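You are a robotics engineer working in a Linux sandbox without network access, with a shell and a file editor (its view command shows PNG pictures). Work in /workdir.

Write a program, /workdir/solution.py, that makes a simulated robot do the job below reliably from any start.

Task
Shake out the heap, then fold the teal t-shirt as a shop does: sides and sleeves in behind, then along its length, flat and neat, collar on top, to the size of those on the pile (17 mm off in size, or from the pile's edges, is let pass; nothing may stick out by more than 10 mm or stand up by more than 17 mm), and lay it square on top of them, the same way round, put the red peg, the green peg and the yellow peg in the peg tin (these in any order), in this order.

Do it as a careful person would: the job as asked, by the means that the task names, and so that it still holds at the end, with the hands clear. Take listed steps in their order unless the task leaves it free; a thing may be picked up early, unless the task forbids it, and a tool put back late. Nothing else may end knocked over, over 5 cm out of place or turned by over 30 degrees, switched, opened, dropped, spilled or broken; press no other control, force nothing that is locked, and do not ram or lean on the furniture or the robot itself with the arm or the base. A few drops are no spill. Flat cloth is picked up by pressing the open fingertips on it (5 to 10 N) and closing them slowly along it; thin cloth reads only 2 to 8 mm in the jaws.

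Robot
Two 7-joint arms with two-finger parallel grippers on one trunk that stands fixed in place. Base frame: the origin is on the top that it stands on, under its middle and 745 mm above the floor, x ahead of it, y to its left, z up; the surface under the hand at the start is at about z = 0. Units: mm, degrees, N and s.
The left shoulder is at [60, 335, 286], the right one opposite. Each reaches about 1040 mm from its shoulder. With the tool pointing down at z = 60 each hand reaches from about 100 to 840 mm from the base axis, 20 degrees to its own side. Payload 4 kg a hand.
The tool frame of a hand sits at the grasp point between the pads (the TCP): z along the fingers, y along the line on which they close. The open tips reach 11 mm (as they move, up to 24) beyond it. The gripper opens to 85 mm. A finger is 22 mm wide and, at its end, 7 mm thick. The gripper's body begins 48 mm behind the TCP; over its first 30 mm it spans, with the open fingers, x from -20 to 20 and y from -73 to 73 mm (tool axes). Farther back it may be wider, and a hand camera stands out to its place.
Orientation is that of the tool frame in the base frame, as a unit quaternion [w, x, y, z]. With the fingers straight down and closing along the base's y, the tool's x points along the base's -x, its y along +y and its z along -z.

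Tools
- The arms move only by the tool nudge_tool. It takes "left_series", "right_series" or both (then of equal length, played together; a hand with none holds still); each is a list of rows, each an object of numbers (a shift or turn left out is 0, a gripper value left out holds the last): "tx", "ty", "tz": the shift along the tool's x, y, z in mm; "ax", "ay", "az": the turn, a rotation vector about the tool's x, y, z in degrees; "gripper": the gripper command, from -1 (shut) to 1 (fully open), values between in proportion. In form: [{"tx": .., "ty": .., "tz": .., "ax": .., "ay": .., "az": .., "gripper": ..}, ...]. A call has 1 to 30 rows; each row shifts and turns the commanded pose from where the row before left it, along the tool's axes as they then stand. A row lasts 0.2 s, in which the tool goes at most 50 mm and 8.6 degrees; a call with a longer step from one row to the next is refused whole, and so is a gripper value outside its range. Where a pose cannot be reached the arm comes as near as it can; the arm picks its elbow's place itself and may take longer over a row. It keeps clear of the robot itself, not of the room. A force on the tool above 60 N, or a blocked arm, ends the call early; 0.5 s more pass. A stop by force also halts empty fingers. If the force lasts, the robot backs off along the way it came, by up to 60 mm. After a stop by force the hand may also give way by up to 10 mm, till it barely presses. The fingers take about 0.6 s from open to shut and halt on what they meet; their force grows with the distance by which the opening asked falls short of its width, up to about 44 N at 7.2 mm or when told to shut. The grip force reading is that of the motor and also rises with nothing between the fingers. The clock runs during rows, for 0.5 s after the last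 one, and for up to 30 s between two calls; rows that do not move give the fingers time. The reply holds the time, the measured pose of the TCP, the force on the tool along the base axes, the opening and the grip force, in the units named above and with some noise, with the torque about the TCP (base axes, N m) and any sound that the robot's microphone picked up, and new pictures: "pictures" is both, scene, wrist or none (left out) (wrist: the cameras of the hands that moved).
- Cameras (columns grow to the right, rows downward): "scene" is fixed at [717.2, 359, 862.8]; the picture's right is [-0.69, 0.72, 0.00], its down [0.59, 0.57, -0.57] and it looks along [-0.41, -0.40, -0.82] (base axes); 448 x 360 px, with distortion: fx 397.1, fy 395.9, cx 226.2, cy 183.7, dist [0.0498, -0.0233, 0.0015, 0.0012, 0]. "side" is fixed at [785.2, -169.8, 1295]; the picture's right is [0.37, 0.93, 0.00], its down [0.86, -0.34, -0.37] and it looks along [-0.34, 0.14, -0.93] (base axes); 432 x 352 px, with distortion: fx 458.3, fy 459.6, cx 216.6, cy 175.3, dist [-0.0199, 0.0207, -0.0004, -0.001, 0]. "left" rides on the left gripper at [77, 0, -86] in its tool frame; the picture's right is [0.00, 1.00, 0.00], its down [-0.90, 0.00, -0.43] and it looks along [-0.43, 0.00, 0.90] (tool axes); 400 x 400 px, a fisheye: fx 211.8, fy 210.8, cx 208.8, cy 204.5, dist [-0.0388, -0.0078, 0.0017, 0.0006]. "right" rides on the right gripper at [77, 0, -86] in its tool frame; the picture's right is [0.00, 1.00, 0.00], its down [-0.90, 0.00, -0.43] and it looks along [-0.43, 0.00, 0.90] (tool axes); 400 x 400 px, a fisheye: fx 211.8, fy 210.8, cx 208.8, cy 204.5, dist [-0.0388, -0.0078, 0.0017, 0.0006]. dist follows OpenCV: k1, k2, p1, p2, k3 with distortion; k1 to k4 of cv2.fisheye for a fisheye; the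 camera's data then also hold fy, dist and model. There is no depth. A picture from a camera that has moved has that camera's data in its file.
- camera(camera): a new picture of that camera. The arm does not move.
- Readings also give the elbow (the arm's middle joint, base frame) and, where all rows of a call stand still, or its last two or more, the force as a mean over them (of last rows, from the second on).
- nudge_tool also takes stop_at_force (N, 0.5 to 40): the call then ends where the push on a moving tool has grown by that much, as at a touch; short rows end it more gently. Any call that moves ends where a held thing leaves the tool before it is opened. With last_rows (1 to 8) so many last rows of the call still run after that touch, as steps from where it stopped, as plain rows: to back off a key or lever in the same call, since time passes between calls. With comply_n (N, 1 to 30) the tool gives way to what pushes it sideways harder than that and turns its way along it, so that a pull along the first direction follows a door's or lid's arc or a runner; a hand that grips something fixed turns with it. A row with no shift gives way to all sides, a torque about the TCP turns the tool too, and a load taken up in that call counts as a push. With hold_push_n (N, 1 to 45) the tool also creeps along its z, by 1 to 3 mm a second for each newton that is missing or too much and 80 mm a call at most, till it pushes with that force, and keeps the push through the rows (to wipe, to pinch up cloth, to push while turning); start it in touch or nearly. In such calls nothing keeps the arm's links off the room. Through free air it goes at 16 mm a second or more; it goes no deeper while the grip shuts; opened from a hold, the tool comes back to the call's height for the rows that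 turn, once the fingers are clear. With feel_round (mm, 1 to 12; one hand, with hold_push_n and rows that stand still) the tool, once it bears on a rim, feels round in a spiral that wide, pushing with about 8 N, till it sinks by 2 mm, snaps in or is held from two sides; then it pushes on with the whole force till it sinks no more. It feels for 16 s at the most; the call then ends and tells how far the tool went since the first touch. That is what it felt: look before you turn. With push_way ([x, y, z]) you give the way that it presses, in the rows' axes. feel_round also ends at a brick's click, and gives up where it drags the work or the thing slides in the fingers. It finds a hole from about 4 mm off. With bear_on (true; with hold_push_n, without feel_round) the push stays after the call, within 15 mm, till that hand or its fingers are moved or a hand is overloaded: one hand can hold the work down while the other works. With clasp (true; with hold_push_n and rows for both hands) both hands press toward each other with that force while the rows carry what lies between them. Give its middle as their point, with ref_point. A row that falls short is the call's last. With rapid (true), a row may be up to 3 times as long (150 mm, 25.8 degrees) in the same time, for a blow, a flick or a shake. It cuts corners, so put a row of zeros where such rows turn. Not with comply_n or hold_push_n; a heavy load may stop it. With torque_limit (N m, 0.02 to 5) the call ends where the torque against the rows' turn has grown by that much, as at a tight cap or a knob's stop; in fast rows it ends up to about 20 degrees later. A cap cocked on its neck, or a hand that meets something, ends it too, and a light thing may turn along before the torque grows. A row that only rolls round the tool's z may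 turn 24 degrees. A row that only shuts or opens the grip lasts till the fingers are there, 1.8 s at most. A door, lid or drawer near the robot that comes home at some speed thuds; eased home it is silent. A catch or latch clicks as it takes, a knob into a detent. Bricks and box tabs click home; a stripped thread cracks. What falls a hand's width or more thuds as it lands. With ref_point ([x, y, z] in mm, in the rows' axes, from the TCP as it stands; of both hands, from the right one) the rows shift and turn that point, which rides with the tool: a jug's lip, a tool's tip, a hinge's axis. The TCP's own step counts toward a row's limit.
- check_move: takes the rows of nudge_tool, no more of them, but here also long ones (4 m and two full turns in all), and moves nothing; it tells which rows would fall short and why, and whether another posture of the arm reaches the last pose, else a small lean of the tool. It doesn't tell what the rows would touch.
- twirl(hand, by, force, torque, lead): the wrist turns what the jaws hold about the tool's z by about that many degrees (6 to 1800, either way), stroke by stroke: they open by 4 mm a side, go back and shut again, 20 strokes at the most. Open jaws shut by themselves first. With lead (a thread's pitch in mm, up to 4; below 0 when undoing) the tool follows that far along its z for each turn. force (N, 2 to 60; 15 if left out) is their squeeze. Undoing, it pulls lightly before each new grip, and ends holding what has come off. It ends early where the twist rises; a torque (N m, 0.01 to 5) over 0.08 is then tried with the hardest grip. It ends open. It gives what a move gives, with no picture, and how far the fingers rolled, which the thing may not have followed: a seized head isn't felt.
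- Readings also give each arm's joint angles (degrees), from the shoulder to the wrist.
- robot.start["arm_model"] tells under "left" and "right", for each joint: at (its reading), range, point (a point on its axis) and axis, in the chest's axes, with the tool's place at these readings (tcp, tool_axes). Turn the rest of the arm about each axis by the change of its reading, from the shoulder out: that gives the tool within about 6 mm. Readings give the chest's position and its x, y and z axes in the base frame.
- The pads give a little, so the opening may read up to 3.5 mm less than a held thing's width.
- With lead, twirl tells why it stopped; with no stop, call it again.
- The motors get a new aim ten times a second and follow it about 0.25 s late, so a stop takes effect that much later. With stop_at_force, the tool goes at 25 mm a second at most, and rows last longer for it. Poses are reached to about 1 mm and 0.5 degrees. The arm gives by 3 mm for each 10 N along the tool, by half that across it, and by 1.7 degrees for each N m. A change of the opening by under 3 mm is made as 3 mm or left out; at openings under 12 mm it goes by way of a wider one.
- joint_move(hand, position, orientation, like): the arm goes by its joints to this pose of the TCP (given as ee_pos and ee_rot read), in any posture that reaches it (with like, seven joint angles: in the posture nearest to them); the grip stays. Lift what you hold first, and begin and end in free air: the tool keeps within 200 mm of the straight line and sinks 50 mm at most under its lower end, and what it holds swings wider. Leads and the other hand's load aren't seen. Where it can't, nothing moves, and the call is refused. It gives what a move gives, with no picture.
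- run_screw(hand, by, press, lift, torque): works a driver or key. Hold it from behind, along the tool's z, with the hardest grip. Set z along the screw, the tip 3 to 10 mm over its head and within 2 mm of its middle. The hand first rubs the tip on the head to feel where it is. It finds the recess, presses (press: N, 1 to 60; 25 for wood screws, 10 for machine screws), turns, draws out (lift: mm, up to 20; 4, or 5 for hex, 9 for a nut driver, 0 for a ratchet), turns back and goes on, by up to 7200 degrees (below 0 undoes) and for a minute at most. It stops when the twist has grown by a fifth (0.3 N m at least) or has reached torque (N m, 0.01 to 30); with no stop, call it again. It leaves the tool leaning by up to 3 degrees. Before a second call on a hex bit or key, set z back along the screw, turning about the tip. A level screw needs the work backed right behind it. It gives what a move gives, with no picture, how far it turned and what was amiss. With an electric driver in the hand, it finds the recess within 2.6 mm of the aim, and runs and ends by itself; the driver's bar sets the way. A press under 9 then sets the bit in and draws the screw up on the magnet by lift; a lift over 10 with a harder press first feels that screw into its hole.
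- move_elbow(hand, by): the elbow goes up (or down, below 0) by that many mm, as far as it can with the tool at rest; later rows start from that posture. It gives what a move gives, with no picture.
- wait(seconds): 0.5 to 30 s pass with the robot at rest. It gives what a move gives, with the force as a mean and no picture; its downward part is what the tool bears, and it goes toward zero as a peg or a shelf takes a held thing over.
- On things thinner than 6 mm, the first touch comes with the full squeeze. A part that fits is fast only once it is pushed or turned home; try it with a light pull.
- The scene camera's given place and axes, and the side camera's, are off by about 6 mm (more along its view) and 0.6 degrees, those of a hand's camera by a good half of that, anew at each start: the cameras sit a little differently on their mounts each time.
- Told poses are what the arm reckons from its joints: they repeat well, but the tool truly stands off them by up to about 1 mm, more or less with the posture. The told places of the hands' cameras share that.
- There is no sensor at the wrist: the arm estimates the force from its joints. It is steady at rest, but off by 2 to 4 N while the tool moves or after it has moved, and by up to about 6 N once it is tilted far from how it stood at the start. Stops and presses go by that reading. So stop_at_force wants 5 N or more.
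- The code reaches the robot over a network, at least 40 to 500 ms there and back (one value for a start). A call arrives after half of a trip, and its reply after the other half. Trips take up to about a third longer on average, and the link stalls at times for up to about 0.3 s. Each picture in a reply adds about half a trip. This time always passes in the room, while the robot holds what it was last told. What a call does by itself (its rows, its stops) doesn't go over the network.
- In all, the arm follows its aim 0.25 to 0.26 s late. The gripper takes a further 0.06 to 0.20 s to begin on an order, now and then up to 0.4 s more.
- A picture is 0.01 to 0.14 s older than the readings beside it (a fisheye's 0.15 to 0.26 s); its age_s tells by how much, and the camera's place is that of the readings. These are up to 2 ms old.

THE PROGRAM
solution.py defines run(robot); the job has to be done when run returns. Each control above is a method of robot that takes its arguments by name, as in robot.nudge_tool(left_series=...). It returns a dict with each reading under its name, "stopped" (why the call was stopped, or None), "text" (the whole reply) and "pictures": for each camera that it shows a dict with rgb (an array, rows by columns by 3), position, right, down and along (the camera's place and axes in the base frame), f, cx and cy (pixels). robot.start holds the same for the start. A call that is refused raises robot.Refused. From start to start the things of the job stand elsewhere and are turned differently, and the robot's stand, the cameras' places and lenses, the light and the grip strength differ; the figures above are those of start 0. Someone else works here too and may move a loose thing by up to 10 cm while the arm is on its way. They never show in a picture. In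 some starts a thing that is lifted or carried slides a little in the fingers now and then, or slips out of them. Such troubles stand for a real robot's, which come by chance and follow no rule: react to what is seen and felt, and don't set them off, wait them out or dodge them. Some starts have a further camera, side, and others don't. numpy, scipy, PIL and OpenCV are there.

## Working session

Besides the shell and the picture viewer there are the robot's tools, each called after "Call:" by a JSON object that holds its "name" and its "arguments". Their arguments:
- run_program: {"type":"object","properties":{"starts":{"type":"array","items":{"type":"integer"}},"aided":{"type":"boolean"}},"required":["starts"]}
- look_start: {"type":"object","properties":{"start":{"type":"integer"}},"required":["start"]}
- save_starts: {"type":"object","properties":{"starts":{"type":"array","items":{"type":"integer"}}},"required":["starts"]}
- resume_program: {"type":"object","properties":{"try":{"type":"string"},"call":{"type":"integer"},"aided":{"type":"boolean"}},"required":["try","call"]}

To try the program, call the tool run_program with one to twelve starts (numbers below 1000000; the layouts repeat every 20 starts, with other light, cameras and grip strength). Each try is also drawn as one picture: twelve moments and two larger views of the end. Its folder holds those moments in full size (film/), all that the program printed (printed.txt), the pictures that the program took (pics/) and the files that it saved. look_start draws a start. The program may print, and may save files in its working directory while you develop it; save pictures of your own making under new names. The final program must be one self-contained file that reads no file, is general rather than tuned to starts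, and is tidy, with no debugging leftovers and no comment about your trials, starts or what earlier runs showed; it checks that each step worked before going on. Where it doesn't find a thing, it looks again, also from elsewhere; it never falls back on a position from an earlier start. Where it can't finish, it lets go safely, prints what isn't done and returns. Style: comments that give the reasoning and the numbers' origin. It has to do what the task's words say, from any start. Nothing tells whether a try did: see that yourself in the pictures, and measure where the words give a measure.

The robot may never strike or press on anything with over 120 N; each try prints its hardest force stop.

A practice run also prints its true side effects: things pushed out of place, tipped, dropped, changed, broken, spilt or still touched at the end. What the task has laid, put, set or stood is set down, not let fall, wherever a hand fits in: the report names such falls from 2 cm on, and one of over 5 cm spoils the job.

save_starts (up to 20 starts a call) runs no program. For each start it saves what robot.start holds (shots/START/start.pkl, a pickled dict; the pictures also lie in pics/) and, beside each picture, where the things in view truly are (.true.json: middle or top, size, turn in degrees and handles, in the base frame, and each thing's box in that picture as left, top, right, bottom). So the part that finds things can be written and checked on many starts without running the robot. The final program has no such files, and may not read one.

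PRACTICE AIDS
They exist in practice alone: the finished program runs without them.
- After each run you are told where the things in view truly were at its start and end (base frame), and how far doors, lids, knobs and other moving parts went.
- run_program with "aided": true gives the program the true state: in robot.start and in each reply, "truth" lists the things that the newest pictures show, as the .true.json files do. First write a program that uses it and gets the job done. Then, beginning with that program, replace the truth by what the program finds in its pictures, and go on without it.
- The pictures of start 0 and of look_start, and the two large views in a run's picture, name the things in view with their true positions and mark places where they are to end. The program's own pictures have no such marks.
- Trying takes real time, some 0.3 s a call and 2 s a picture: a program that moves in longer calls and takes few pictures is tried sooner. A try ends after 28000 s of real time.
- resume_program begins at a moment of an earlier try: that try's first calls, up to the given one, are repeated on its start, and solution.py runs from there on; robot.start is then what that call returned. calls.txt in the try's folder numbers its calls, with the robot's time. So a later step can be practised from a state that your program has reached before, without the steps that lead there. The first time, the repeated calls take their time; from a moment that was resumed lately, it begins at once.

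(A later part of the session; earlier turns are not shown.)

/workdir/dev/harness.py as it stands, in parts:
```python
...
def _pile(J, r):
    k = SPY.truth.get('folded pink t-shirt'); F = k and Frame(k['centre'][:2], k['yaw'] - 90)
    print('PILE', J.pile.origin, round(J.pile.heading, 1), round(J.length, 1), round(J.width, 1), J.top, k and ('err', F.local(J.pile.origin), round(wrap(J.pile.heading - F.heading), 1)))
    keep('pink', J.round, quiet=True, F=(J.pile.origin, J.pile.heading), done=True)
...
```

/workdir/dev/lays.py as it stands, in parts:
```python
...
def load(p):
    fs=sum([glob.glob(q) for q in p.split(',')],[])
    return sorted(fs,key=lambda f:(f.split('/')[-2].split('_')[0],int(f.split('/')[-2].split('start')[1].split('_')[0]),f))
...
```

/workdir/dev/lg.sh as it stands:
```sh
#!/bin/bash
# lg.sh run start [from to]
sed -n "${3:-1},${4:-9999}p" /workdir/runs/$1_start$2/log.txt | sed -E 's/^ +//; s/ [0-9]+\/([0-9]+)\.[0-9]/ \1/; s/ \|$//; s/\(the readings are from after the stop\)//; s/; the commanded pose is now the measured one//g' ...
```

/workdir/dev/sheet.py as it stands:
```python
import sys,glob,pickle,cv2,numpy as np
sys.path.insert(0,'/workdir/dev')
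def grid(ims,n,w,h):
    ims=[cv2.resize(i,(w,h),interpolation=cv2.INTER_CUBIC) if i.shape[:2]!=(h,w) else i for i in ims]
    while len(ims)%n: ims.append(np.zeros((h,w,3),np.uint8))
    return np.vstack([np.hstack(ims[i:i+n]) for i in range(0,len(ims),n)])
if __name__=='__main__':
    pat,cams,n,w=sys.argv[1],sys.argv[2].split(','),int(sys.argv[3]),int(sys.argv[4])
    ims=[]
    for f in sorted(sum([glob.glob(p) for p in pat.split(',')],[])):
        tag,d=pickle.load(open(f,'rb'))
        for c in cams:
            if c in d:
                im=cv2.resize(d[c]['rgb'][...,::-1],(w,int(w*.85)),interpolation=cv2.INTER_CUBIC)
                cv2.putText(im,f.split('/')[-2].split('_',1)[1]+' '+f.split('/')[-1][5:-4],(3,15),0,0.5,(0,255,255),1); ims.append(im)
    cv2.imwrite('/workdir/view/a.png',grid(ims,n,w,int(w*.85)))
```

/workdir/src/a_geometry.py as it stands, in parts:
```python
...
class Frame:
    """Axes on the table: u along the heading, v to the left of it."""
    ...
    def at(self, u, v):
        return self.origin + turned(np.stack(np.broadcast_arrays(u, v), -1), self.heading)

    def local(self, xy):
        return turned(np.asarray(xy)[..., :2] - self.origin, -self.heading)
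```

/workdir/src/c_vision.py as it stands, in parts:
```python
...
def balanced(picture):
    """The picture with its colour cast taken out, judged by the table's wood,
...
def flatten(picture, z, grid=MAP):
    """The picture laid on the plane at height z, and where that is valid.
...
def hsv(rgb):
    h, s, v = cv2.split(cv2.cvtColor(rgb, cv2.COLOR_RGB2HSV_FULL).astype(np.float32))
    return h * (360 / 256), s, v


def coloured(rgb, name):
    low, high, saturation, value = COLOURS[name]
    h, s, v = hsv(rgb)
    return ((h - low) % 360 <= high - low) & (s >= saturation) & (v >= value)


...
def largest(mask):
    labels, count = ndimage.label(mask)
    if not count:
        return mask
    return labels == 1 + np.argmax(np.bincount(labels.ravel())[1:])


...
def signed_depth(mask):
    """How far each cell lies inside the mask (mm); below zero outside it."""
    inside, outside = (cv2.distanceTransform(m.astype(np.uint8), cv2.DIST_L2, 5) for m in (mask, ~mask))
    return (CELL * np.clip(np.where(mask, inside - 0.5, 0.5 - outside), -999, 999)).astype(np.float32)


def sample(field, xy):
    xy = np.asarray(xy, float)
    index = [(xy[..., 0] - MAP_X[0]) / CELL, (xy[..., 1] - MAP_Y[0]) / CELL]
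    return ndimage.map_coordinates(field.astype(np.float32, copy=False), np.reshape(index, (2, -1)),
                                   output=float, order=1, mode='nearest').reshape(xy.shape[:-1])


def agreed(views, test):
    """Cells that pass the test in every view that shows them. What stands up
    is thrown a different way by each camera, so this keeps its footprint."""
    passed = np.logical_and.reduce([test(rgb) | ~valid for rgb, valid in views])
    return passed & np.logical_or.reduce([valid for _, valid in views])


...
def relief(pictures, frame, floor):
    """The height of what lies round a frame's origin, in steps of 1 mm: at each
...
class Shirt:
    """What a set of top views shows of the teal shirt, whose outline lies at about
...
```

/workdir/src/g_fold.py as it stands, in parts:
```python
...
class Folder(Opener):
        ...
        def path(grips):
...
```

Call:
{"name": "run_program", "arguments": {"starts": [0,7,10,12,5,11,9,18], "aided": true}}

```text
start 0: the program ran to its end; ended at 44 s after 10 calls; force stops 0; side effects: none; picture: runs/009_start0/film.png
truly, at the start (base frame, mm): teal t-shirt middle [410.0, 243.0, 35.0], its own corners (two of the hem, then the upper outer ends) [[417.0, 287.0, 1.0], [437.0, 237.0, 2.0], [420.0, 127.0, 1.0], [352.0, 282.0, 1.0]], the middle of its top edge [409.0, 213.0, 56.0], 18% lying open; red peg middle [557.0, -136.0, 16.0], turned 173.0 degrees; peg tin top [576.0, -224.0, 13.0], turned -176.0 degrees; green peg middle [584.0, -85.0, 16.0], turned 5.0 degrees; yellow peg middle [585.0, -21.0, 16.0], turned 154.0 degrees; folded pink t-shirt middle [295.0, -103.0, 40.0], turned 72.0 degrees; folded yellow t-shirt middle [289.0, -94.0, 19.0], turned 70.0 degrees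; peg board middle [570.0, -139.0, 5.0], turned 94.0 degrees; peg tin middle [576.0, -224.0, 27.0], turned -176.0 degrees; linen board middle [290.0, -98.0, 5.0], turned 71.0 degrees
truly, at the end (base frame, mm): teal t-shirt middle [410.0, 243.0, 35.0], its own corners (two of the hem, then the upper outer ends) [[417.0, 287.0, 1.0], [437.0, 237.0, 2.0], [420.0, 127.0, 1.0], [352.0, 282.0, 1.0]], the middle of its top edge [409.0, 213.0, 56.0], 18% lying open; red peg middle [557.0, -136.0, 16.0], turned 173.0 degrees; peg tin top [576.0, -224.0, 13.0], turned -176.0 degrees; green peg middle [584.0, -85.0, 16.0], turned 5.0 degrees; yellow peg middle [585.0, -21.0, 16.0], turned 154.0 degrees
real 68 ), pictures=pictures)
    ~~~~~~~~~^^^^^^^^^^^^^^^^^^^^^^^^^^^
  File "solution.py", line 311, in move
    raise Trouble('a move %s' % (stopped or 'fell short'))
<run_path>.Trouble: a move fell short

start 7: the program ran to its end; ended at 163 s after 65 calls; force stops 0; side effects: none; picture: runs/009_start7/film.png
truly, at the start (base frame, mm): teal t-shirt middle [460.0, 193.0, 35.0], its own corners (two of the hem, then the upper outer ends) [[467.0, 237.0, 1.0], [487.0, 187.0, 2.0], [469.0, 77.0, 1.0], [402.0, 233.0, 1.0]], the middle of its top edge [459.0, 163.0, 56.0], 18% lying open; red peg middle [663.0, -146.0, 7.0], turned -93.0 degrees; peg tin top [588.0, -266.0, 13.0], turned -175.0 degrees; green peg middle [576.0, -122.0, 16.0], turned -178.0 degrees; yellow peg middle [593.0, -4.0, 7.0], turned 7.0 degrees; folded pink t-shirt middle [342.0, -104.0, 40.0], turned 94.0 degrees; folded yellow t-shirt middle [329.0, -99.0, 19.0], turned 91.0 degrees; linen board middle [335.0, -101.0, 5.0], turned 93.0 degrees; peg board middle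 [581.0, -181.0, 5.0], turned 95.0 degrees; peg tin middle [588.0, -266.0, 27.0], turned -175.0 degrees
truly, at the end (base frame, mm): teal t-shirt middle [460.0, 193.0, 35.0], its own corners (two of the hem, then the upper outer ends) [[467.0, 237.0, 1.0], [487.0, 187.0, 2.0], [469.0, 77.0, 1.0], [402.0, 233.0, 1.0]], the middle of its top edge [459.0, 163.0, 56.0], 18% lying open; red peg middle [589.0, -241.0, 20.0], turned -176.0 degrees; peg tin top [588.0, -262.0, 13.0], turned -175.0 degrees; green peg middle [590.0, -264.0, 20.0], turned -175.0 degrees; yellow peg middle [592.0, -289.0, 20.0], turned 3.0 degrees; washing tray middle [271.0, 548.0, 30.0], turned -179.0 degrees; peg tin middle [588.0, -262.0, 27.0], turned -175.0 degrees; folded pink t-shirt middle [342.0, -104.0, 40.0], turned 94.0 degrees; peg board middle [581.0, -181.0, 5.0], turned 95.0 degrees
real 338

start 10: the program ran to its end; ended at 149 s after 55 calls; force stops 0; side effects: none; picture: runs/009_start10/film.png
truly, at the start (base frame, mm): teal t-shirt middle [463.0, -61.0, 32.0], its own corners (two of the hem, then the upper outer ends) [[384.0, -65.0, 1.0], [456.0, -56.0, 1.0], [512.0, -159.0, 1.0], [408.0, 16.0, 1.0]], the middle of its top edge [547.0, -83.0, 5.0], 21% lying open; red peg middle [608.0, -442.0, 16.0], turned -172.0 degrees; peg tin top [611.0, -519.0, 13.0], turned 7.0 degrees; green peg middle [705.0, -354.0, 7.0], turned -86.0 degrees; yellow peg middle [618.0, -306.0, 16.0], turned 100.0 degrees; folded pink t-shirt middle [349.0, -452.0, 40.0], turned 112.0 degrees; folded yellow t-shirt middle [337.0, -449.0, 19.0], turned 109.0 degrees; linen board middle [342.0, -451.0, 5.0], turned 111.0 degrees
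truly, at the end (base frame, mm): teal t-shirt middle [463.0, -61.0, 32.0], its own corners (two of the hem, then the upper outer ends) [[384.0, -65.0, 1.0], [456.0, -56.0, 1.0], [512.0, -159.0, 1.0], [408.0, 16.0, 1.0]], the middle of its top edge [547.0, -83.0, 5.0], 21% lying open; red peg middle [612.0, -496.0, 20.0], turned -174.0 degrees; peg tin top [611.0, -518.0, 13.0], turned 6.0 degrees; green peg middle [612.0, -517.0, 20.0], turned -174.0 degrees; yellow peg middle [623.0, -540.0, 20.0], turned -174.0 degrees; folded pink t-shirt middle [349.0, -452.0, 40.0], turned 112.0 degrees; folded yellow t-shirt middle [337.0, -449.0, 19.0], turned 109.0 degrees; linen board middle [342.0, -451.0, 5.0], turned 111.0 degrees; washing tray middle [322.0, 271.0, 30.0], turned 172.0 degrees; peg tin middle [611.0, -518.0, 27.0], turned 6.0 degrees; peg board middle [605.0, -448.0, 5.0], turned 94.0 degrees
real 307

start 12: the program ran to its end; ended at 148 s after 55 calls; force stops 0; side effects: none; picture: runs/009_start12/film.png
truly, at the start (base frame, mm): teal t-shirt middle [460.0, -57.0, 35.0], its own corners (two of the hem, then the upper outer ends) [[467.0, -13.0, 1.0], [487.0, -63.0, 2.0], [469.0, -173.0, 1.0], [402.0, -17.0, 1.0]], the middle of its top edge [459.0, -87.0, 56.0], 18% lying open; red peg middle [611.0, -421.0, 16.0], turned -172.0 degrees; peg tin top [614.0, -512.0, 13.0], turned -176.0 degrees; green peg middle [622.0, -371.0, 16.0], turned -158.0 degrees; yellow peg middle [596.0, -313.0, 16.0], turned 4.0 degrees; folded pink t-shirt middle [335.0, -477.0, 40.0], turned 119.0 degrees; folded yellow t-shirt middle [323.0, -472.0, 19.0], turned 117.0 degrees; linen board middle [328.0, -477.0, 5.0], turned 118.0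 degrees; peg tin middle [614.0, -512.0, 27.0], turned -176.0 degrees; peg board middle [608.0, -427.0, 5.0], turned 94.0 degrees
truly, at the end (base frame, mm): teal t-shirt middle [460.0, -57.0, 35.0], its own corners (two of the hem, then the upper outer ends) [[467.0, -13.0, 1.0], [487.0, -63.0, 2.0], [469.0, -173.0, 1.0], [402.0, -17.0, 1.0]], the middle of its top edge [459.0, -87.0, 56.0], 18% lying open; red peg middle [614.0, -482.0, 20.0], turned -176.0 degrees; peg tin top [614.0, -510.0, 13.0], turned -176.0 degrees; green peg middle [616.0, -516.0, 20.0], turned -176.0 degrees; yellow peg middle [617.0, -537.0, 20.0], turned 4.0 degrees; folded pink t-shirt middle [335.0, -477.0, 40.0], turned 119.0 degrees; folded yellow t-shirt middle [323.0, -472.0, 19.0], turned 117.0 degrees; linen board middle [328.0, -477.0, 5.0], turned 118.0 degrees; washing tray middle [319.0, 277.0, 30.0], turned -169.0 degrees; peg tin middle [614.0, -510.0, 27.0], turned -176.0 degrees; peg board middle [608.0, -427.0, 5.0], turned 94.0 degrees
real 295

start 5: the program ran to its end; ended at 152 s after 61 calls; force stops 0; side effects: none; picture: runs/009_start5/film.png
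truly, at the start (base frame, mm): teal t-shirt middle [460.0, -33.0, 35.0], its own corners (two of the hem, then the upper outer ends) [[453.0, -77.0, 1.0], [433.0, -27.0, 2.0], [451.0, 82.0, 1.0], [518.0, -73.0, 1.0]], the middle of its top edge [461.0, -4.0, 56.0], 18% lying open; red peg middle [624.0, -390.0, 16.0], turned 179.0 degrees; peg tin top [613.0, -480.0, 13.0], turned 175.0 degrees; green peg middle [625.0, -336.0, 16.0], turned 172.0 degrees; yellow peg middle [625.0, -282.0, 16.0], turned -5.0 degrees; folded pink t-shirt middle [358.0, -421.0, 40.0], turned 107.0 degrees; folded yellow t-shirt middle [345.0, -421.0, 19.0], turned 104.0 degrees; linen board middle [350.0, -419.0, 5.0], turned 106.0 degrees; peg tin middle [613.0, -480.0, 27.0], turned 175.0 degrees; peg board middle [620.0, -396.0, 5.0], turned 85.0 degrees
truly, at the end (base frame, mm): teal t-shirt middle [460.0, -33.0, 35.0], its own corners (two of the hem, then the upper outer ends) [[453.0, -77.0, 1.0], [433.0, -27.0, 2.0], [451.0, 82.0, 1.0], [518.0, -73.0, 1.0]], the middle of its top edge [461.0, -4.0, 56.0], 18% lying open; red peg middle [618.0, -459.0, 20.0], turned 176.0 degrees; peg tin top [613.0, -481.0, 13.0], turned 175.0 degrees; green peg middle [615.0, -484.0, 20.0], turned 175.0 degrees; yellow peg middle [613.0, -504.0, 20.0], turned -5.0 degrees; folded pink t-shirt middle [358.0, -421.0, 40.0], turned 107.0 degrees; folded yellow t-shirt middle [345.0, -421.0, 19.0], turned 104.0 degrees; linen board middle [350.0, -419.0, 5.0], turned 106.0 degrees; washing tray middle [290.0, 339.0, 30.0], turned -175.0 degrees; peg tin middle [613.0, -481.0, 27.0], turned 175.0 degrees; peg board middle [620.0, -396.0, 5.0], turned 85.0 degrees
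real 310

start 11: the program ran to its end; ended at 172 s after 71 calls; force stops 0; side effects: none; picture: runs/009_start11/film.png
truly, at the start (base frame, mm): teal t-shirt middle [463.0, -11.0, 32.0], its own corners (two of the hem, then the upper outer ends) [[384.0, -16.0, 1.0], [456.0, -7.0, 1.0], [512.0, -109.0, 1.0], [408.0, 66.0, 1.0]], the middle of its top edge [547.0, -33.0, 5.0], 21% lying open; red peg middle [613.0, -385.0, 16.0], turned -174.0 degrees; peg tin top [613.0, -476.0, 13.0], turned -178.0 degrees; green peg middle [660.0, -336.0, 16.0], turned -14.0 degrees; yellow peg middle [631.0, -235.0, 7.0], turned -178.0 degrees; peg tin middle [613.0, -476.0, 27.0], turned -178.0 degrees; peg board middle [609.0, -391.0, 5.0], turned 92.0 degrees; folded pink t-shirt middle [334.0, -352.0, 40.0], turned 119.0 degrees; folded yellow t-shirt middle [322.0, -347.0, 19.0], turned 116.0 degrees; linen board middle [326.0, -352.0, 5.0], turned 117.0 degrees
truly, at the end (base frame, mm): teal t-shirt middle [463.0, -11.0, 32.0], its own corners (two of the hem, then the upper outer ends) [[384.0, -16.0, 1.0], [456.0, -7.0, 1.0], [512.0, -109.0, 1.0], [408.0, 66.0, 1.0]], the middle of its top edge [547.0, -33.0, 5.0], 21% lying open; red peg middle [611.0, -448.0, 20.0], turned -177.0 degrees; peg tin top [613.0, -472.0, 13.0], turned -177.0 degrees; green peg middle [614.0, -492.0, 20.0], turned 3.0 degrees; yellow peg middle [615.0, -470.0, 20.0], turned -177.0 degrees; folded pink t-shirt middle [334.0, -352.0, 40.0], turned 119.0 degrees; folded yellow t-shirt middle [322.0, -347.0, 19.0], turned 116.0 degrees; linen board middle [326.0, -352.0, 5.0], turned 117.0 degrees; washing tray middle [286.0, 327.0, 30.0], turned -170.0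 degrees; peg tin middle [613.0, -472.0, 27.0], turned -177.0 degrees; peg board middle [609.0, -391.0, 5.0], turned 92.0 degrees
real 352

start 9: the program ran to its end; ended at 157 s after 61 calls; force stops 0; side effects: none; picture: runs/009_start9/film.png
truly, at the start (base frame, mm): teal t-shirt middle [410.0, -83.0, 35.0], its own corners (two of the hem, then the upper outer ends) [[403.0, -127.0, 1.0], [383.0, -77.0, 2.0], [401.0, 32.0, 1.0], [468.0, -123.0, 1.0]], the middle of its top edge [411.0, -54.0, 56.0], 18% lying open; red peg middle [569.0, -462.0, 16.0], turned -172.0 degrees; peg tin top [572.0, -553.0, 13.0], turned -176.0 degrees; green peg middle [561.0, -408.0, 16.0], turned -179.0 degrees; yellow peg middle [568.0, -290.0, 7.0], turned -23.0 degrees; folded pink t-shirt middle [297.0, -429.0, 40.0], turned 88.0 degrees; folded yellow t-shirt middle [287.0, -419.0, 19.0], turned 85.0 degrees; peg board middle [566.0, -468.0, 5.0], turned 94.0 degrees; peg tin middle [572.0, -553.0, 27.0], turned -176.0 degrees; linen board middle [290.0, -426.0, 5.0], turned 86.0 degrees
truly, at the end (base frame, mm): teal t-shirt middle [410.0, -83.0, 35.0], its own corners (two of the hem, then the upper outer ends) [[403.0, -127.0, 1.0], [383.0, -77.0, 2.0], [401.0, 32.0, 1.0], [468.0, -123.0, 1.0]], the middle of its top edge [411.0, -54.0, 56.0], 18% lying open; red peg middle [573.0, -534.0, 20.0], turned -177.0 degrees; peg tin top [573.0, -557.0, 13.0], turned -176.0 degrees; green peg middle [574.0, -561.0, 20.0], turned -176.0 degrees; yellow peg middle [578.0, -585.0, 20.0], turned 3.0 degrees; folded pink t-shirt middle [297.0, -429.0, 40.0], turned 88.0 degrees; folded yellow t-shirt middle [287.0, -419.0, 19.0], turned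 85.0 degrees; linen board middle [290.0, -426.0, 5.0], turned 86.0 degrees; washing tray middle [284.0, 319.0, 30.0], turned 179.0 degrees; peg board middle [566.0, -468.0, 5.0], turned 94.0 degrees; peg tin middle [573.0, -557.0, 27.0], turned -176.0 degrees
real 310

start 18: the program ran to its end; ended at 151 s after 55 calls; force stops 0; side effects: none; picture: runs/009_start18/film.png
truly, at the start (base frame, mm): teal t-shirt middle [407.0, -79.0, 32.0], its own corners (two of the hem, then the upper outer ends) [[486.0, -75.0, 1.0], [414.0, -84.0, 1.0], [358.0, 19.0, 1.0], [462.0, -156.0, 1.0]], the middle of its top edge [323.0, -57.0, 5.0], 21% lying open; red peg middle [622.0, -398.0, 16.0], turned 3.0 degrees; peg tin top [507.0, -486.0, 13.0], turned 91.0 degrees; green peg middle [557.0, -360.0, 16.0], turned 177.0 degrees; yellow peg middle [604.0, -307.0, 16.0], turned 17.0 degrees; peg tin middle [507.0, -486.0, 27.0], turned 91.0 degrees; folded pink t-shirt middle [298.0, -416.0, 40.0], turned 98.0 degrees; folded yellow t-shirt middle [285.0, -416.0, 19.0], turned 96.0 degrees; peg board middle [557.0, -420.0, 5.0], turned 90.0 degrees; linen board middle [291.0, -414.0, 5.0], turned 97.0 degrees
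truly, at the end (base frame, mm): teal t-shirt middle [407.0, -79.0, 32.0], its own corners (two of the hem, then the upper outer ends) [[486.0, -75.0, 1.0], [414.0, -84.0, 1.0], [358.0, 19.0, 1.0], [462.0, -156.0, 1.0]], the middle of its top edge [323.0, -57.0, 5.0], 21% lying open; red peg middle [527.0, -488.0, 20.0], turned 90.0 degrees; peg tin top [502.0, -486.0, 13.0], turned 90.0 degrees; green peg middle [493.0, -490.0, 20.0], turned 90.0 degrees; yellow peg middle [474.0, -488.0, 20.0], turned 90.0 degrees; folded pink t-shirt middle [298.0, -416.0, 40.0], turned 98.0 degrees; peg tin middle [502.0, -486.0, 27.0], turned 90.0 degrees; folded yellow t-shirt middle [285.0, -416.0, 19.0], turned 96.0 degrees; linen board middle [291.0, -414.0, 5.0], turned 97.0 degrees; peg board middle [557.0, -420.0, 5.0], turned 90.0 degrees; washing tray middle [290.0, 288.0, 30.0], turned -174.0 degrees
real 322
```

```bash
cd /workdir && for s in 0 7 10 12 5 11 9 18; do echo "== $s"; grep -h "LANE\|PILE\|UNTANGLE\|Trying\|DRY.*short\|STOP.*block" runs/009_start$s/log.txt | cut -c1-260; done; dev/lg.sh 009 0 1 22; dev/lg.sh 009 7 1 45 | cut -c1-150
```

```text
== 0
UNTANGLE
== 7
LANE [265. 210.] 6.0 errors {'left': array([ 6.8, -0.6,  0. ]), 'right': array([ 3.1, -3.6,  0. ])}
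PILE [ 345.  -103.1] 4.8 221.1 175.6 47.0 ('err', array([3. , 0.7]), 0.8)
DRY side1 near=left f0 cost790 left hand would fall short: row 2 (row 2: the arm would meet the other arm; short by 115.0 mm and 4.0 degrees; another posture of the arm reaches the last pose) | right hand would fall short: row 2, 3, 4 (row 2: the arm would mee
DRY side1 near=right f0 cost45 right hand would fall short: row 1, 2 (row 1: joint 4 at its end (1 is at the shoulder); short by 33.0 mm and 1.0 degrees; another posture of the arm reaches the last pose)
DRY side1 near=left f45 cost563 left hand would fall short: row 1, 2 (row 1: the arm would meet the other arm; short by 14.0 mm and 2.0 degrees; no clear posture reaches the last pose from here; it does with the tool turned by [11.0, -9.0, -5.0] degrees about 
UNTANGLE
== 10
LANE [265. -63.] 0.0 errors {'left': array([ 1.6, -7. ,  0. ]), 'right': array([0. , 2.6, 0. ])}
PILE [ 350.1 -451.3] 22.4 218.6 175.0 45.0 ('err', array([1.3, 0.3]), 0.4)
== 12
LANE [265. -78.] 3.0 errors {'left': array([4.5, 0.1, 0. ]), 'right': array([ 0.6, -3.1,  0. ])}
PILE [ 338.  -475.6] 30.4 220.6 175.8 46.0 ('err', array([ 3.3, -0.2]), 1.4)
== 5
LANE [265.  -9.] 0.0 errors {'left': array([-1.1, -6.2,  0. ]), 'right': array([-0.7, -2.2,  0. ])}
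PILE [ 360.7 -420.5] 18.5 217.1 174.7 44.0 ('err', array([ 2.7, -0.3]), 1.5)
UNTANGLE
== 11
LANE [265. -21.] 6.0 errors {'left': array([ 2.9, -2.5,  0. ]), 'right': array([-1.9,  3.3,  0. ])}
PILE [ 335.7 -350.4] 29.5 213.6 174.2 41.0 ('err', array([2.3, 0.5]), 0.5)
UNTANGLE
Trying again: the yellow peg is not in the fingers
== 9
LANE [220. -27.] 0.0 errors {'left': array([5.9, 2. , 0. ]), 'right': array([2.1, 2.6, 0. ])}
PILE [ 300.4 -432.4] -1.5 217.3 175.0 43.0 ('err', array([ 3.5, -3.3]), 0.5)
UNTANGLE
== 18
LANE [215. -66.] 3.0 errors {'left': array([-8.9, -3.1,  0. ]), 'right': array([ 0.5, -4.1,  0. ])}
PILE [ 300.1 -416.8] 9.5 213.1 174.4 40.0 ('err', array([ 2. , -1.1]), 1.5)
#1 3 survey n7 L[399,442,380] w85.1 f[-1,1,-2] j[-81,91,175] e680 R[399,23,380] w85.1 f[-1,-1,1] j[-39,96,121] e656
#2 13 repose n0 L[400,443,380] w85.1 f[0,1,-2] j[20,88,21] e704 R[400,23,380] w85.1 f[-1,-1,1] j[-39,96,121] e655
#3 21 repose n0 L[400,443,380] w85.1 f[0,1,-2] j[20,88,21] e704 R[400,22,380] w85.1 f[0,1,0] j[16,94,-41] e667
#4 24 calibrate n11 L[421,284,400] w85.1 f[0,2,-1] j[12,91,-60] e704 R[422,54,400] w85.1 f[1,-1,1] j[6,102,10] e645
#5 28 calibrate n18 L[420,386,400] w85.1 f[0,-1,0] j[12,91,44] e704 R[420,146,400] w85.1 f[1,0,0] j[1,118,-78] e561 |right hand out of reach, approached as far as the arm can: row 13 (row 13: joint 6 at its end (1 is at the shoulder); short by 9.0 mm
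UNTANGLE
#6 29 untangle n1 L[421,386,421] w85.1 f[0,1,-1] j[12,95,44] e703 R[420,146,399] w85.1 f[1,0,0] j[1,118,-78] e561
#7 30 untangle n2 L[421,385,420] w85.1 f[0,1,-1] j[12,95,44] e703 R[420,146,420] w85.1 f[2,-1,0] j[1,100,-78] e622
#8 32 repose n0 L[400,440,320] w85.1 f[0,1,0] j[18,77,21] e703 R[420,146,420] w85.1 f[2,0,0] j[1,100,-78] e622
#9 38 repose n0 L[400,440,320] w85.1 f[1,1,0] j[18,77,21] e703 R[400,-440,320] w85.1 f[0,1,2] j[21,76,21] e703
#10 43 calibrate n17 L[420,410,400] w85.1 f[0,2,-3] j[16,90,70] e703 R[420,148,399] w85.1 f[0,0,1] j[0,117,-105] e563 |right hand out of reach, approached as far as the arm can: row 15 (row 15: joint 6 at its end (1 is at the shoulder); short by 33.0
Traceback (most recent call last):
File "solution.py", line 240, in travel
self.move(legs(), pictures=pictures)
~~~~~~~~~^^^^^^^^^^^^^^^^^^^^^^^^^^^
File "solution.py", line 311, in move
raise Trouble('a move %s' % (stopped or 'fell short'))
<run_path>.Trouble: a move fell short

During handling of the above exception, another exception occurred:

Traceback (most recent call last):
#1 1 survey n5 L[400,397,380] w85.1 f[1,-1,-1] j[-91,93,163] e671 R[400,-22,380] w85.1 f[1,0,1] j[-12,92,134] e680
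#2 10 repose n0 L[400,397,380] w85.1 f[1,0,-1] j[11,87,12] e705 R[400,-23,380] w85.1 f[1,0,2] j[-12,92,134] e680
#3 19 repose n0 L[400,397,380] w85.1 f[0,0,-2] j[11,87,13] e705 R[400,-23,380] w85.1 f[2,0,-2] j[17,92,-36] e681
#4 22 calibrate n11 L[421,238,399] w85.1 f[0,0,0] j[8,91,-68] e702 R[420,9,401] w85.1 f[1,-1,-2] j[8,98,14] e664
#5 26 calibrate n18 L[422,365,400] w85.1 f[0,-1,-1] j[7,91,62] e704 R[422,134,400] w85.1 f[1,0,-1] j[24,116,-103] e574
#6 29 look n11 L[390,322,399] w85.1 f[1,0,0] j[6,90,-1] e706 R[389,52,400] w85.1 f[1,0,-1] j[18,99,-44] e658
SNAP 1 start {'corners': [[466,73,11],[566,164,2],[461,286,7],[356,202,7]],'top_z': 117,'own_corners': [[467,237,1],[487,187,2],[469,77,1],[402,233,1]
LANE [265. 210.] 6.0 errors {'left': array([ 6.8, -0.6,  0. ]), 'right': array([ 3.1, -3.6,  0. ])}
#7 32 look n12 L[390,-65,399] w85.1 f[2,1,0] j[-11,100,-54] e652 R[390,-335,401] w85.1 f[1,0,-1] j[31,91,2] e706
#8 35 repose n0 L[389,-65,399] w85.1 f[2,0,0] j[-11,100,-54] e652 R[390,-335,400] w85.1 f[1,0,-1] j[13,90,2] e706
SNAP 2 side False
#9 39 park n13 L[400,440,322] w85.1 f[1,0,0] j[12,77,20] e703 R[390,-335,400] w85.1 f[1,0,-1] j[14,90,2] e706
#10 42 view_from_above n11 L[400,440,322] w85.1 f[1,-1,0] j[12,77,20] e703 R[341,-41,231] w85.1 f[0,0,1] j[-7,62,-48] e687
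#11 44 view_from_above n6 L[400,440,322] w85.1 f[1,0,0] j[12,77,20] e703 R[232,-42,230] w85.1 f[1,-1,-1] j[-12,59,-62] e701
#12 45 view_from_above n6 L[400,440,321] w85.1 f[-1,1,0] j[12,77,20] e703 R[231,-161,229] w85.1 f[0,0,0] j[-5,58,-43] e706
#13 47 view_from_above n6 L[400,440,321] w85.1 f[-1,1,0] j[12,77,20] e703 R[343,-162,230] w85.1 f[2,1,0] j[1,59,-30] e702
package [ 345.  -103.1] 4.8 221.1 175.6
PILE [ 345.  -103.1] 4.8 221.1 175.6 47.0 ('err', array([3. , 0.7]), 0.8)
SNAP 3 pink False
#14 52 look n10 L[390,368,399] w85.1 f[0,0,-2] j[7,90,7] e706 R[391,98,399] w85.1 f[0,-2,0] j[-1,104,-52] e634
SNAP 4 start {'corners': [[466,73,11],[566,164,2],[461,286,7],[356,202,7]],'top_z': 117,'own_corners': [[467,237,1],[487,187,2],[469,77,1],[402,233,1]
DRY side1 near=left f0 cost790 left hand would fall short: row 2 (row 2: the arm would meet the other arm; short by 115.0 mm and 4.0 degrees; another 
DRY side1 near=right f0 cost45 right hand would fall short: row 1, 2 (row 1: joint 4 at its end (1 is at the shoulder); short by 33.0 mm and 1.0 degre
DRY side1 near=left f45 cost563 left hand would fall short: row 1, 2 (row 1: the arm would meet the other arm; short by 14.0 mm and 2.0 degrees; no cl
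DRY side1 near=right f45 cost33 ok
DRY side-1 near=left f0 cost0 ok
DRY side-1 near=right f0 cost0 ok
DRY side-1 near=left f45 cost0 ok
DRY side-1 near=right f45 cost0 ok
SNAP 5 cal {'corners': [[466,73,11],[566,164,2],[461,286,7],[356,202,7]],'top_z': 117,'own_corners': [[467,237,1],[487,187,2],[469,77,1],[402,233,1]],
#15 61 main n17 L[599,161,151] w85.1 f[1,-1,0] j[-78,87,34] e472 R[284,302,157] w85.1 f[1,2,1] j[-18,84,13] e500 |right hand out of reach, approached 
a move fell short
UNTANGLE
#16 62 untangle n2 L[599,161,186] w85.1 f[-1,0,0] j[-83,93,34] e475 R[284,302,157] w85.1 f[1,2,1] j[-18,84,13] e500 |left hand out of reach, approache
#17 63 untangle n2 L[599,162,186] w85.1 f[0,-1,-1] j[-83,93,34] e474 R[284,302,161] w85.1 f[1,2,0] j[-18,84,13] e500 |right hand out of reach, approac
#18 69 repose n0 L[400,440,320] w85.1 f[1,0,-1] j[22,77,22] e703 R[284,302,161] w85.1 f[1,2,0] j[-18,84,13] e500
#19 70 untangle n3 L[400,440,320] w85.1 f[1,0,-1] j[22,77,22] e703 R[284,182,201] w85.1 f[0,0,0] j[-21,71,14] e609
#20 74 repose n0 L[400,440,320] w85.1 f[1,0,-1] j[22,77,22] e703 R[400,-440,320] w85.1 f[2,0,0] j[22,76,22] e703
#21 77 look n15 L[389,366,400] w85.1 f[0,0,-1] j[16,90,7] e706 R[390,98,399] w85.1 f[2,-1,-2] j[-2,104,-53] e634
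SNAP 6 start {'corners': [[466,73,11],[566,164,2],[461,286,7],[356,202,7]],'top_z': 117,'own_corners': [[467,237,1],[487,187,2],[469,77,1],[402,233,1]
#22 79 park n4 L[400,441,320] w85.1 f[0,1,-1] j[22,76,22] e703 R[390,97,399] w85.1 f[2,-1,-2] j[-2,104,-53] e634
#23 82 view_from_above n14 L[400,440,320] w85.1 f[-1,0,0] j[22,76,22] e703 R[510,-380,319] w85.1 f[2,-1,0] j[9,80,10] e682
#24 85 view_from_above n8 L[399,440,320] w85.1 f[-1,0,0] j[22,76,22] e703 R[518,-266,154] w85.1 f[1,0,1] j[7,54,-4] e650
#25 88 view_from_above n6 L[400,440,320] w85.1 f[-1,1,0] j[22,76,22] e703 R[589,-152,155] w85.1 f[0,0,0] j[7,64,-15] e603
#26 92 pick_peg n14 L[399,440,320] w85.1 f[-1,1,0] j[22,76,22] e703 R[663,-147,54] w30.1 f[1,-1,-1] j[-13,63,63] e508
```

```bash
cd /workdir && cat > /tmp/pk.py <<'EOF'
import sys
sys.path[:0]=['/workdir/dev']
from lays import *
np.set_printoptions(legacy='1.25',precision=1,suppress=True)
ims=[]
for s in (7,10,12,5,11,9,18):
    d=pickle.load(open(load(f'runs/009_start{s}/snap*_pink.pkl')[0],'rb')); k=d['truth']['folded pink t-shirt']; F=Frame(k['centre'][:2],k['yaw']-90)
    g=F.at(*np.meshgrid(np.arange(-150,150,.7),np.arange(-135,135,.7),indexing='ij'))
    out=[]
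    for z in (32,40,48):
        m=agreed([flatten(p,z,g) for p in d['pictures']],lambda rgb:coloured(rgb,'pink')); m=largest(m); uv=F.local(g[m]); out.append(np.r_[uv.min(0),uv.max(0)])
    print(s,*out)
    if s in (7,18):
      for p in d['pictures']:
        im=flatten(p,42,g)[0][...,::-1].copy(); px=lambda u,v:(int((v+135)/.7),int((u+150)/.7))
        cv2.rectangle(im,px(-114.5,-94.5),px(114.5,94.5),(0,255,0),1); ims.append(im)
cv2.imwrite('view/a.png',grid(ims,4,386,429))
EOF
python3 /tmp/pk.py
```

```text
7 [-110.1  -91.6  113.9   91.1] [-107.3  -90.9  112.5   89.7] [-101.7  -89.5  109.    88.3]
10 [-111.5  -90.2  111.1   91.8] [-108.   -89.5  109.7   89.7] [-101.7  -87.4  106.2   86.9]
12 [-109.4  -92.3  114.6   90.4] [-107.3  -91.6  112.5   89. ] [-101.7  -90.9  107.6   86.9]
5 [-110.1  -91.6  113.2   89.7] [-105.9  -91.6  111.1   88.3] [-100.3  -90.2  106.2   85.5]
11 [-109.4  -88.8  112.5   91.1] [-105.2  -88.8  108.3   89. ] [-99.6 -86.7 103.4  85.5]
9 [-108.7  -94.4  114.6   86.9] [-104.5  -93.   111.1   86.2] [-98.9 -91.6 106.9  83.4]
18 [-110.8  -92.3  111.1   88.3] [-105.2  -91.6  107.6   86.9] [-99.6 -87.4 103.4  84.1]
```

View /workdir/view/a.png

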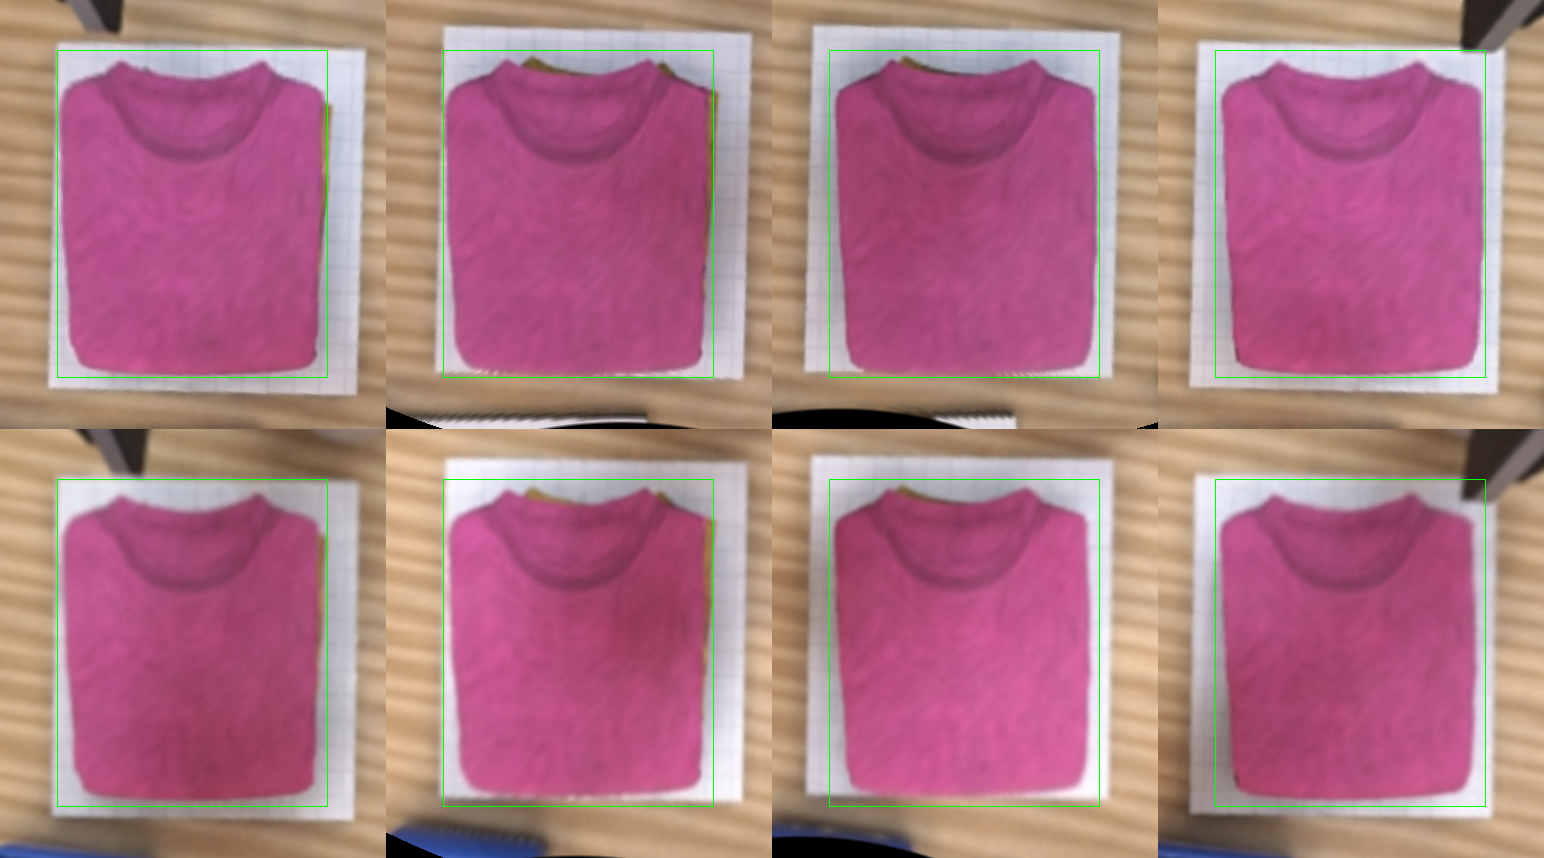

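```bash
cd /workdir && cat > /tmp/st2.py <<'EOF'
import sys
sys.path[:0]=['/workdir/dev']
from lays import *
np.set_printoptions(legacy='1.25',precision=1,suppress=True)
ims=[]
def show(H,m,z0,txt):
    im=cv2.applyColorMap(np.clip((H-z0)*255/60,0,255).astype(np.uint8),cv2.COLORMAP_TURBO); im[~m]//=3; cv2.putText(im,txt,(3,15),0,.5,(255,255,255)); ims.append(im)
for s in (1,2,3,4,5,6,7,9,12):
    d=pickle.load(open(load(f'runs/008_start{s}/snap*_pile.pkl')[0],'rb')); F=Frame(*d['F']); t=d['truth']['teal t-shirt']
    ps=[balanced(p) for p in d['pictures']]; sh=Shirt(ps,65,0.07); g,H=relief(ps,F,51); m=sample(sh.depth,g)>10
    rgb=sh.views[1][0]; h,sa,v=hsv(rgb); k=ndimage.binary_fill_holes(coloured(rgb,'teal'))&~coloured(rgb,'teal')&(sh.depth>20)
    print(s,t['top_z'],[H[sample(sh.depth,g)>e].max() for e in (10,14,18,22)],np.percentile(H[m],[50,97,99]),'print hue',np.percentile(h[k],[5,25,50]),np.percentile(sa[k],[25,50,75]))
    show(H,m,45,str(s))
for s in (7,10,12,5,11,9,18):
    d=pickle.load(open(load(f'runs/009_start{s}/snap*_pink.pkl')[0],'rb')); F=Frame(*d['F']); g,H=relief(d['pictures'],F,30)
    mask=ndimage.binary_fill_holes(largest(agreed([flatten(p,38) for p in d['pictures']],lambda rgb:coloured(rgb,'pink')))); m=sample(signed_depth(mask),g)>10
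    print(s,np.percentile(H[m],[1,50,97,99,100])); show(H,m,15,'pink %d'%s)
cv2.imwrite('view/a.png',grid(ims,8,230,270))
EOF
python3 /tmp/st2.py
```

```text
1 87.0 [115, 115, 113, 81] [ 68.  81. 103.] print hue [43.6 45.  53.4] [ 55.  86. 165.]
2 89.0 [115, 115, 115, 115] [ 70.  81. 115.] print hue [40.8 42.2 52. ] [ 63.  93. 182.]
3 91.0 [115, 115, 115, 115] [ 67. 110. 115.] print hue [40.8 42.2 52. ] [ 59.  95. 180.]
4 81.0 [115, 115, 115, 115] [ 65.  99. 114.] print hue [39.4 40.8 47.8] [ 54.  92. 182.]
5 83.0 [95, 95, 94, 80] [72.  78.4 80. ] print hue [43.6 45.  54.8] [ 53.   83.  170.5]
6 86.0 [115, 115, 115, 115] [ 72.   85.  114.3] print hue [42.2 42.2 52. ] [ 54.   86.  171.2]
7 83.0 [115, 115, 115, 115] [ 72. 104. 113.] print hue [42.2 43.6 53.4] [ 57.   86.  173.2]
9 90.0 [115, 115, 115, 115] [ 80. 112. 115.] print hue [39.4 40.8 52. ] [ 57.   90.5 176. ]
12 96.0 [115, 115, 115, 115] [ 81. 110. 115.] print hue [42.2 43.6 56.2] [ 59.  85. 172.]
7 [38. 47. 53. 81. 88.]
10 [35. 45. 50. 50. 90.]
12 [38. 46. 51. 52. 86.]
5 [35. 44. 51. 51. 88.]
11 [34. 41. 46. 47. 47.]
9 [34. 44. 49. 78. 87.]
18 [31. 41. 46. 47. 94.]
```

View /workdir/view/a.png

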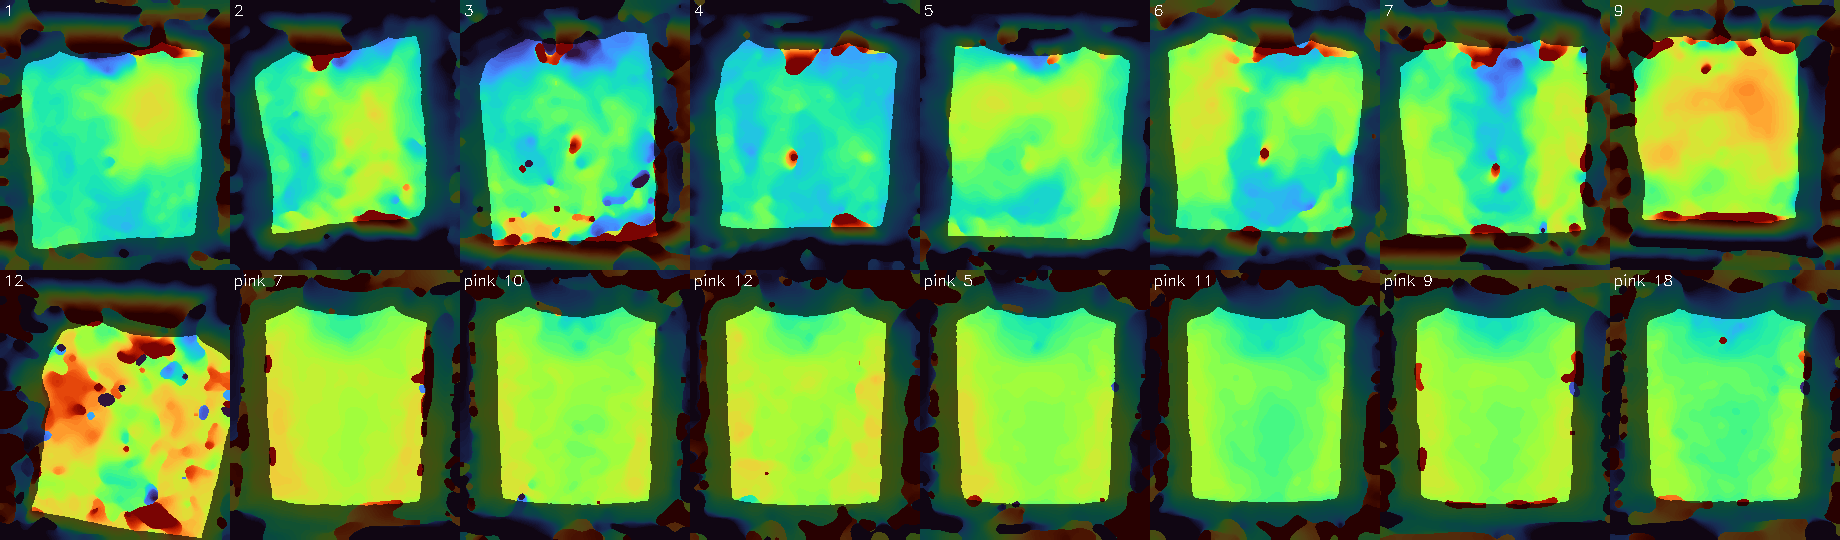

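```bash
cd /workdir && for s in 1 2 3 4 5 6 7 9 12; do echo -n "$s: "; grep "SNAP" runs/008_start$s/log.txt | grep -E "foldside|foldlength|pile|patted" | sed -E "s/SNAP [0-9]+ ([a-z]+) .*'top_z': ([0-9]+).*/\1 \2/" | tr '\n' ' '; echo; done; python3 dev/fin.py 008 1,4,5,7 profile,profile2 470
```

```text
1: foldside 21 foldside 31 foldlength 40 foldlength 40 pile 87 patted 87 
2: foldside 36 foldside 54 foldlength 42 foldlength 42 pile 89 patted 87 
3: foldside 42 foldside 39 foldlength 35 foldlength 35 pile 91 patted 80 
4: foldside 30 foldside 33 foldlength 36 foldlength 36 pile 81 patted 80 
5: foldside 28 foldside 39 foldlength 40 foldlength 40 pile 83 patted 82 
6: foldside 40 foldside 39 foldlength 44 foldlength 44 pile 86 patted 85 
7: foldside 33 foldside 34 foldlength 46 foldlength 46 pile 83 patted 83 
9: foldside 44 foldside 44 foldlength 42 foldlength 42 pile 90 patted 89 
12: foldside 42 foldside 42 foldlength 48 foldlength 48 pile 96 patted 89 
```

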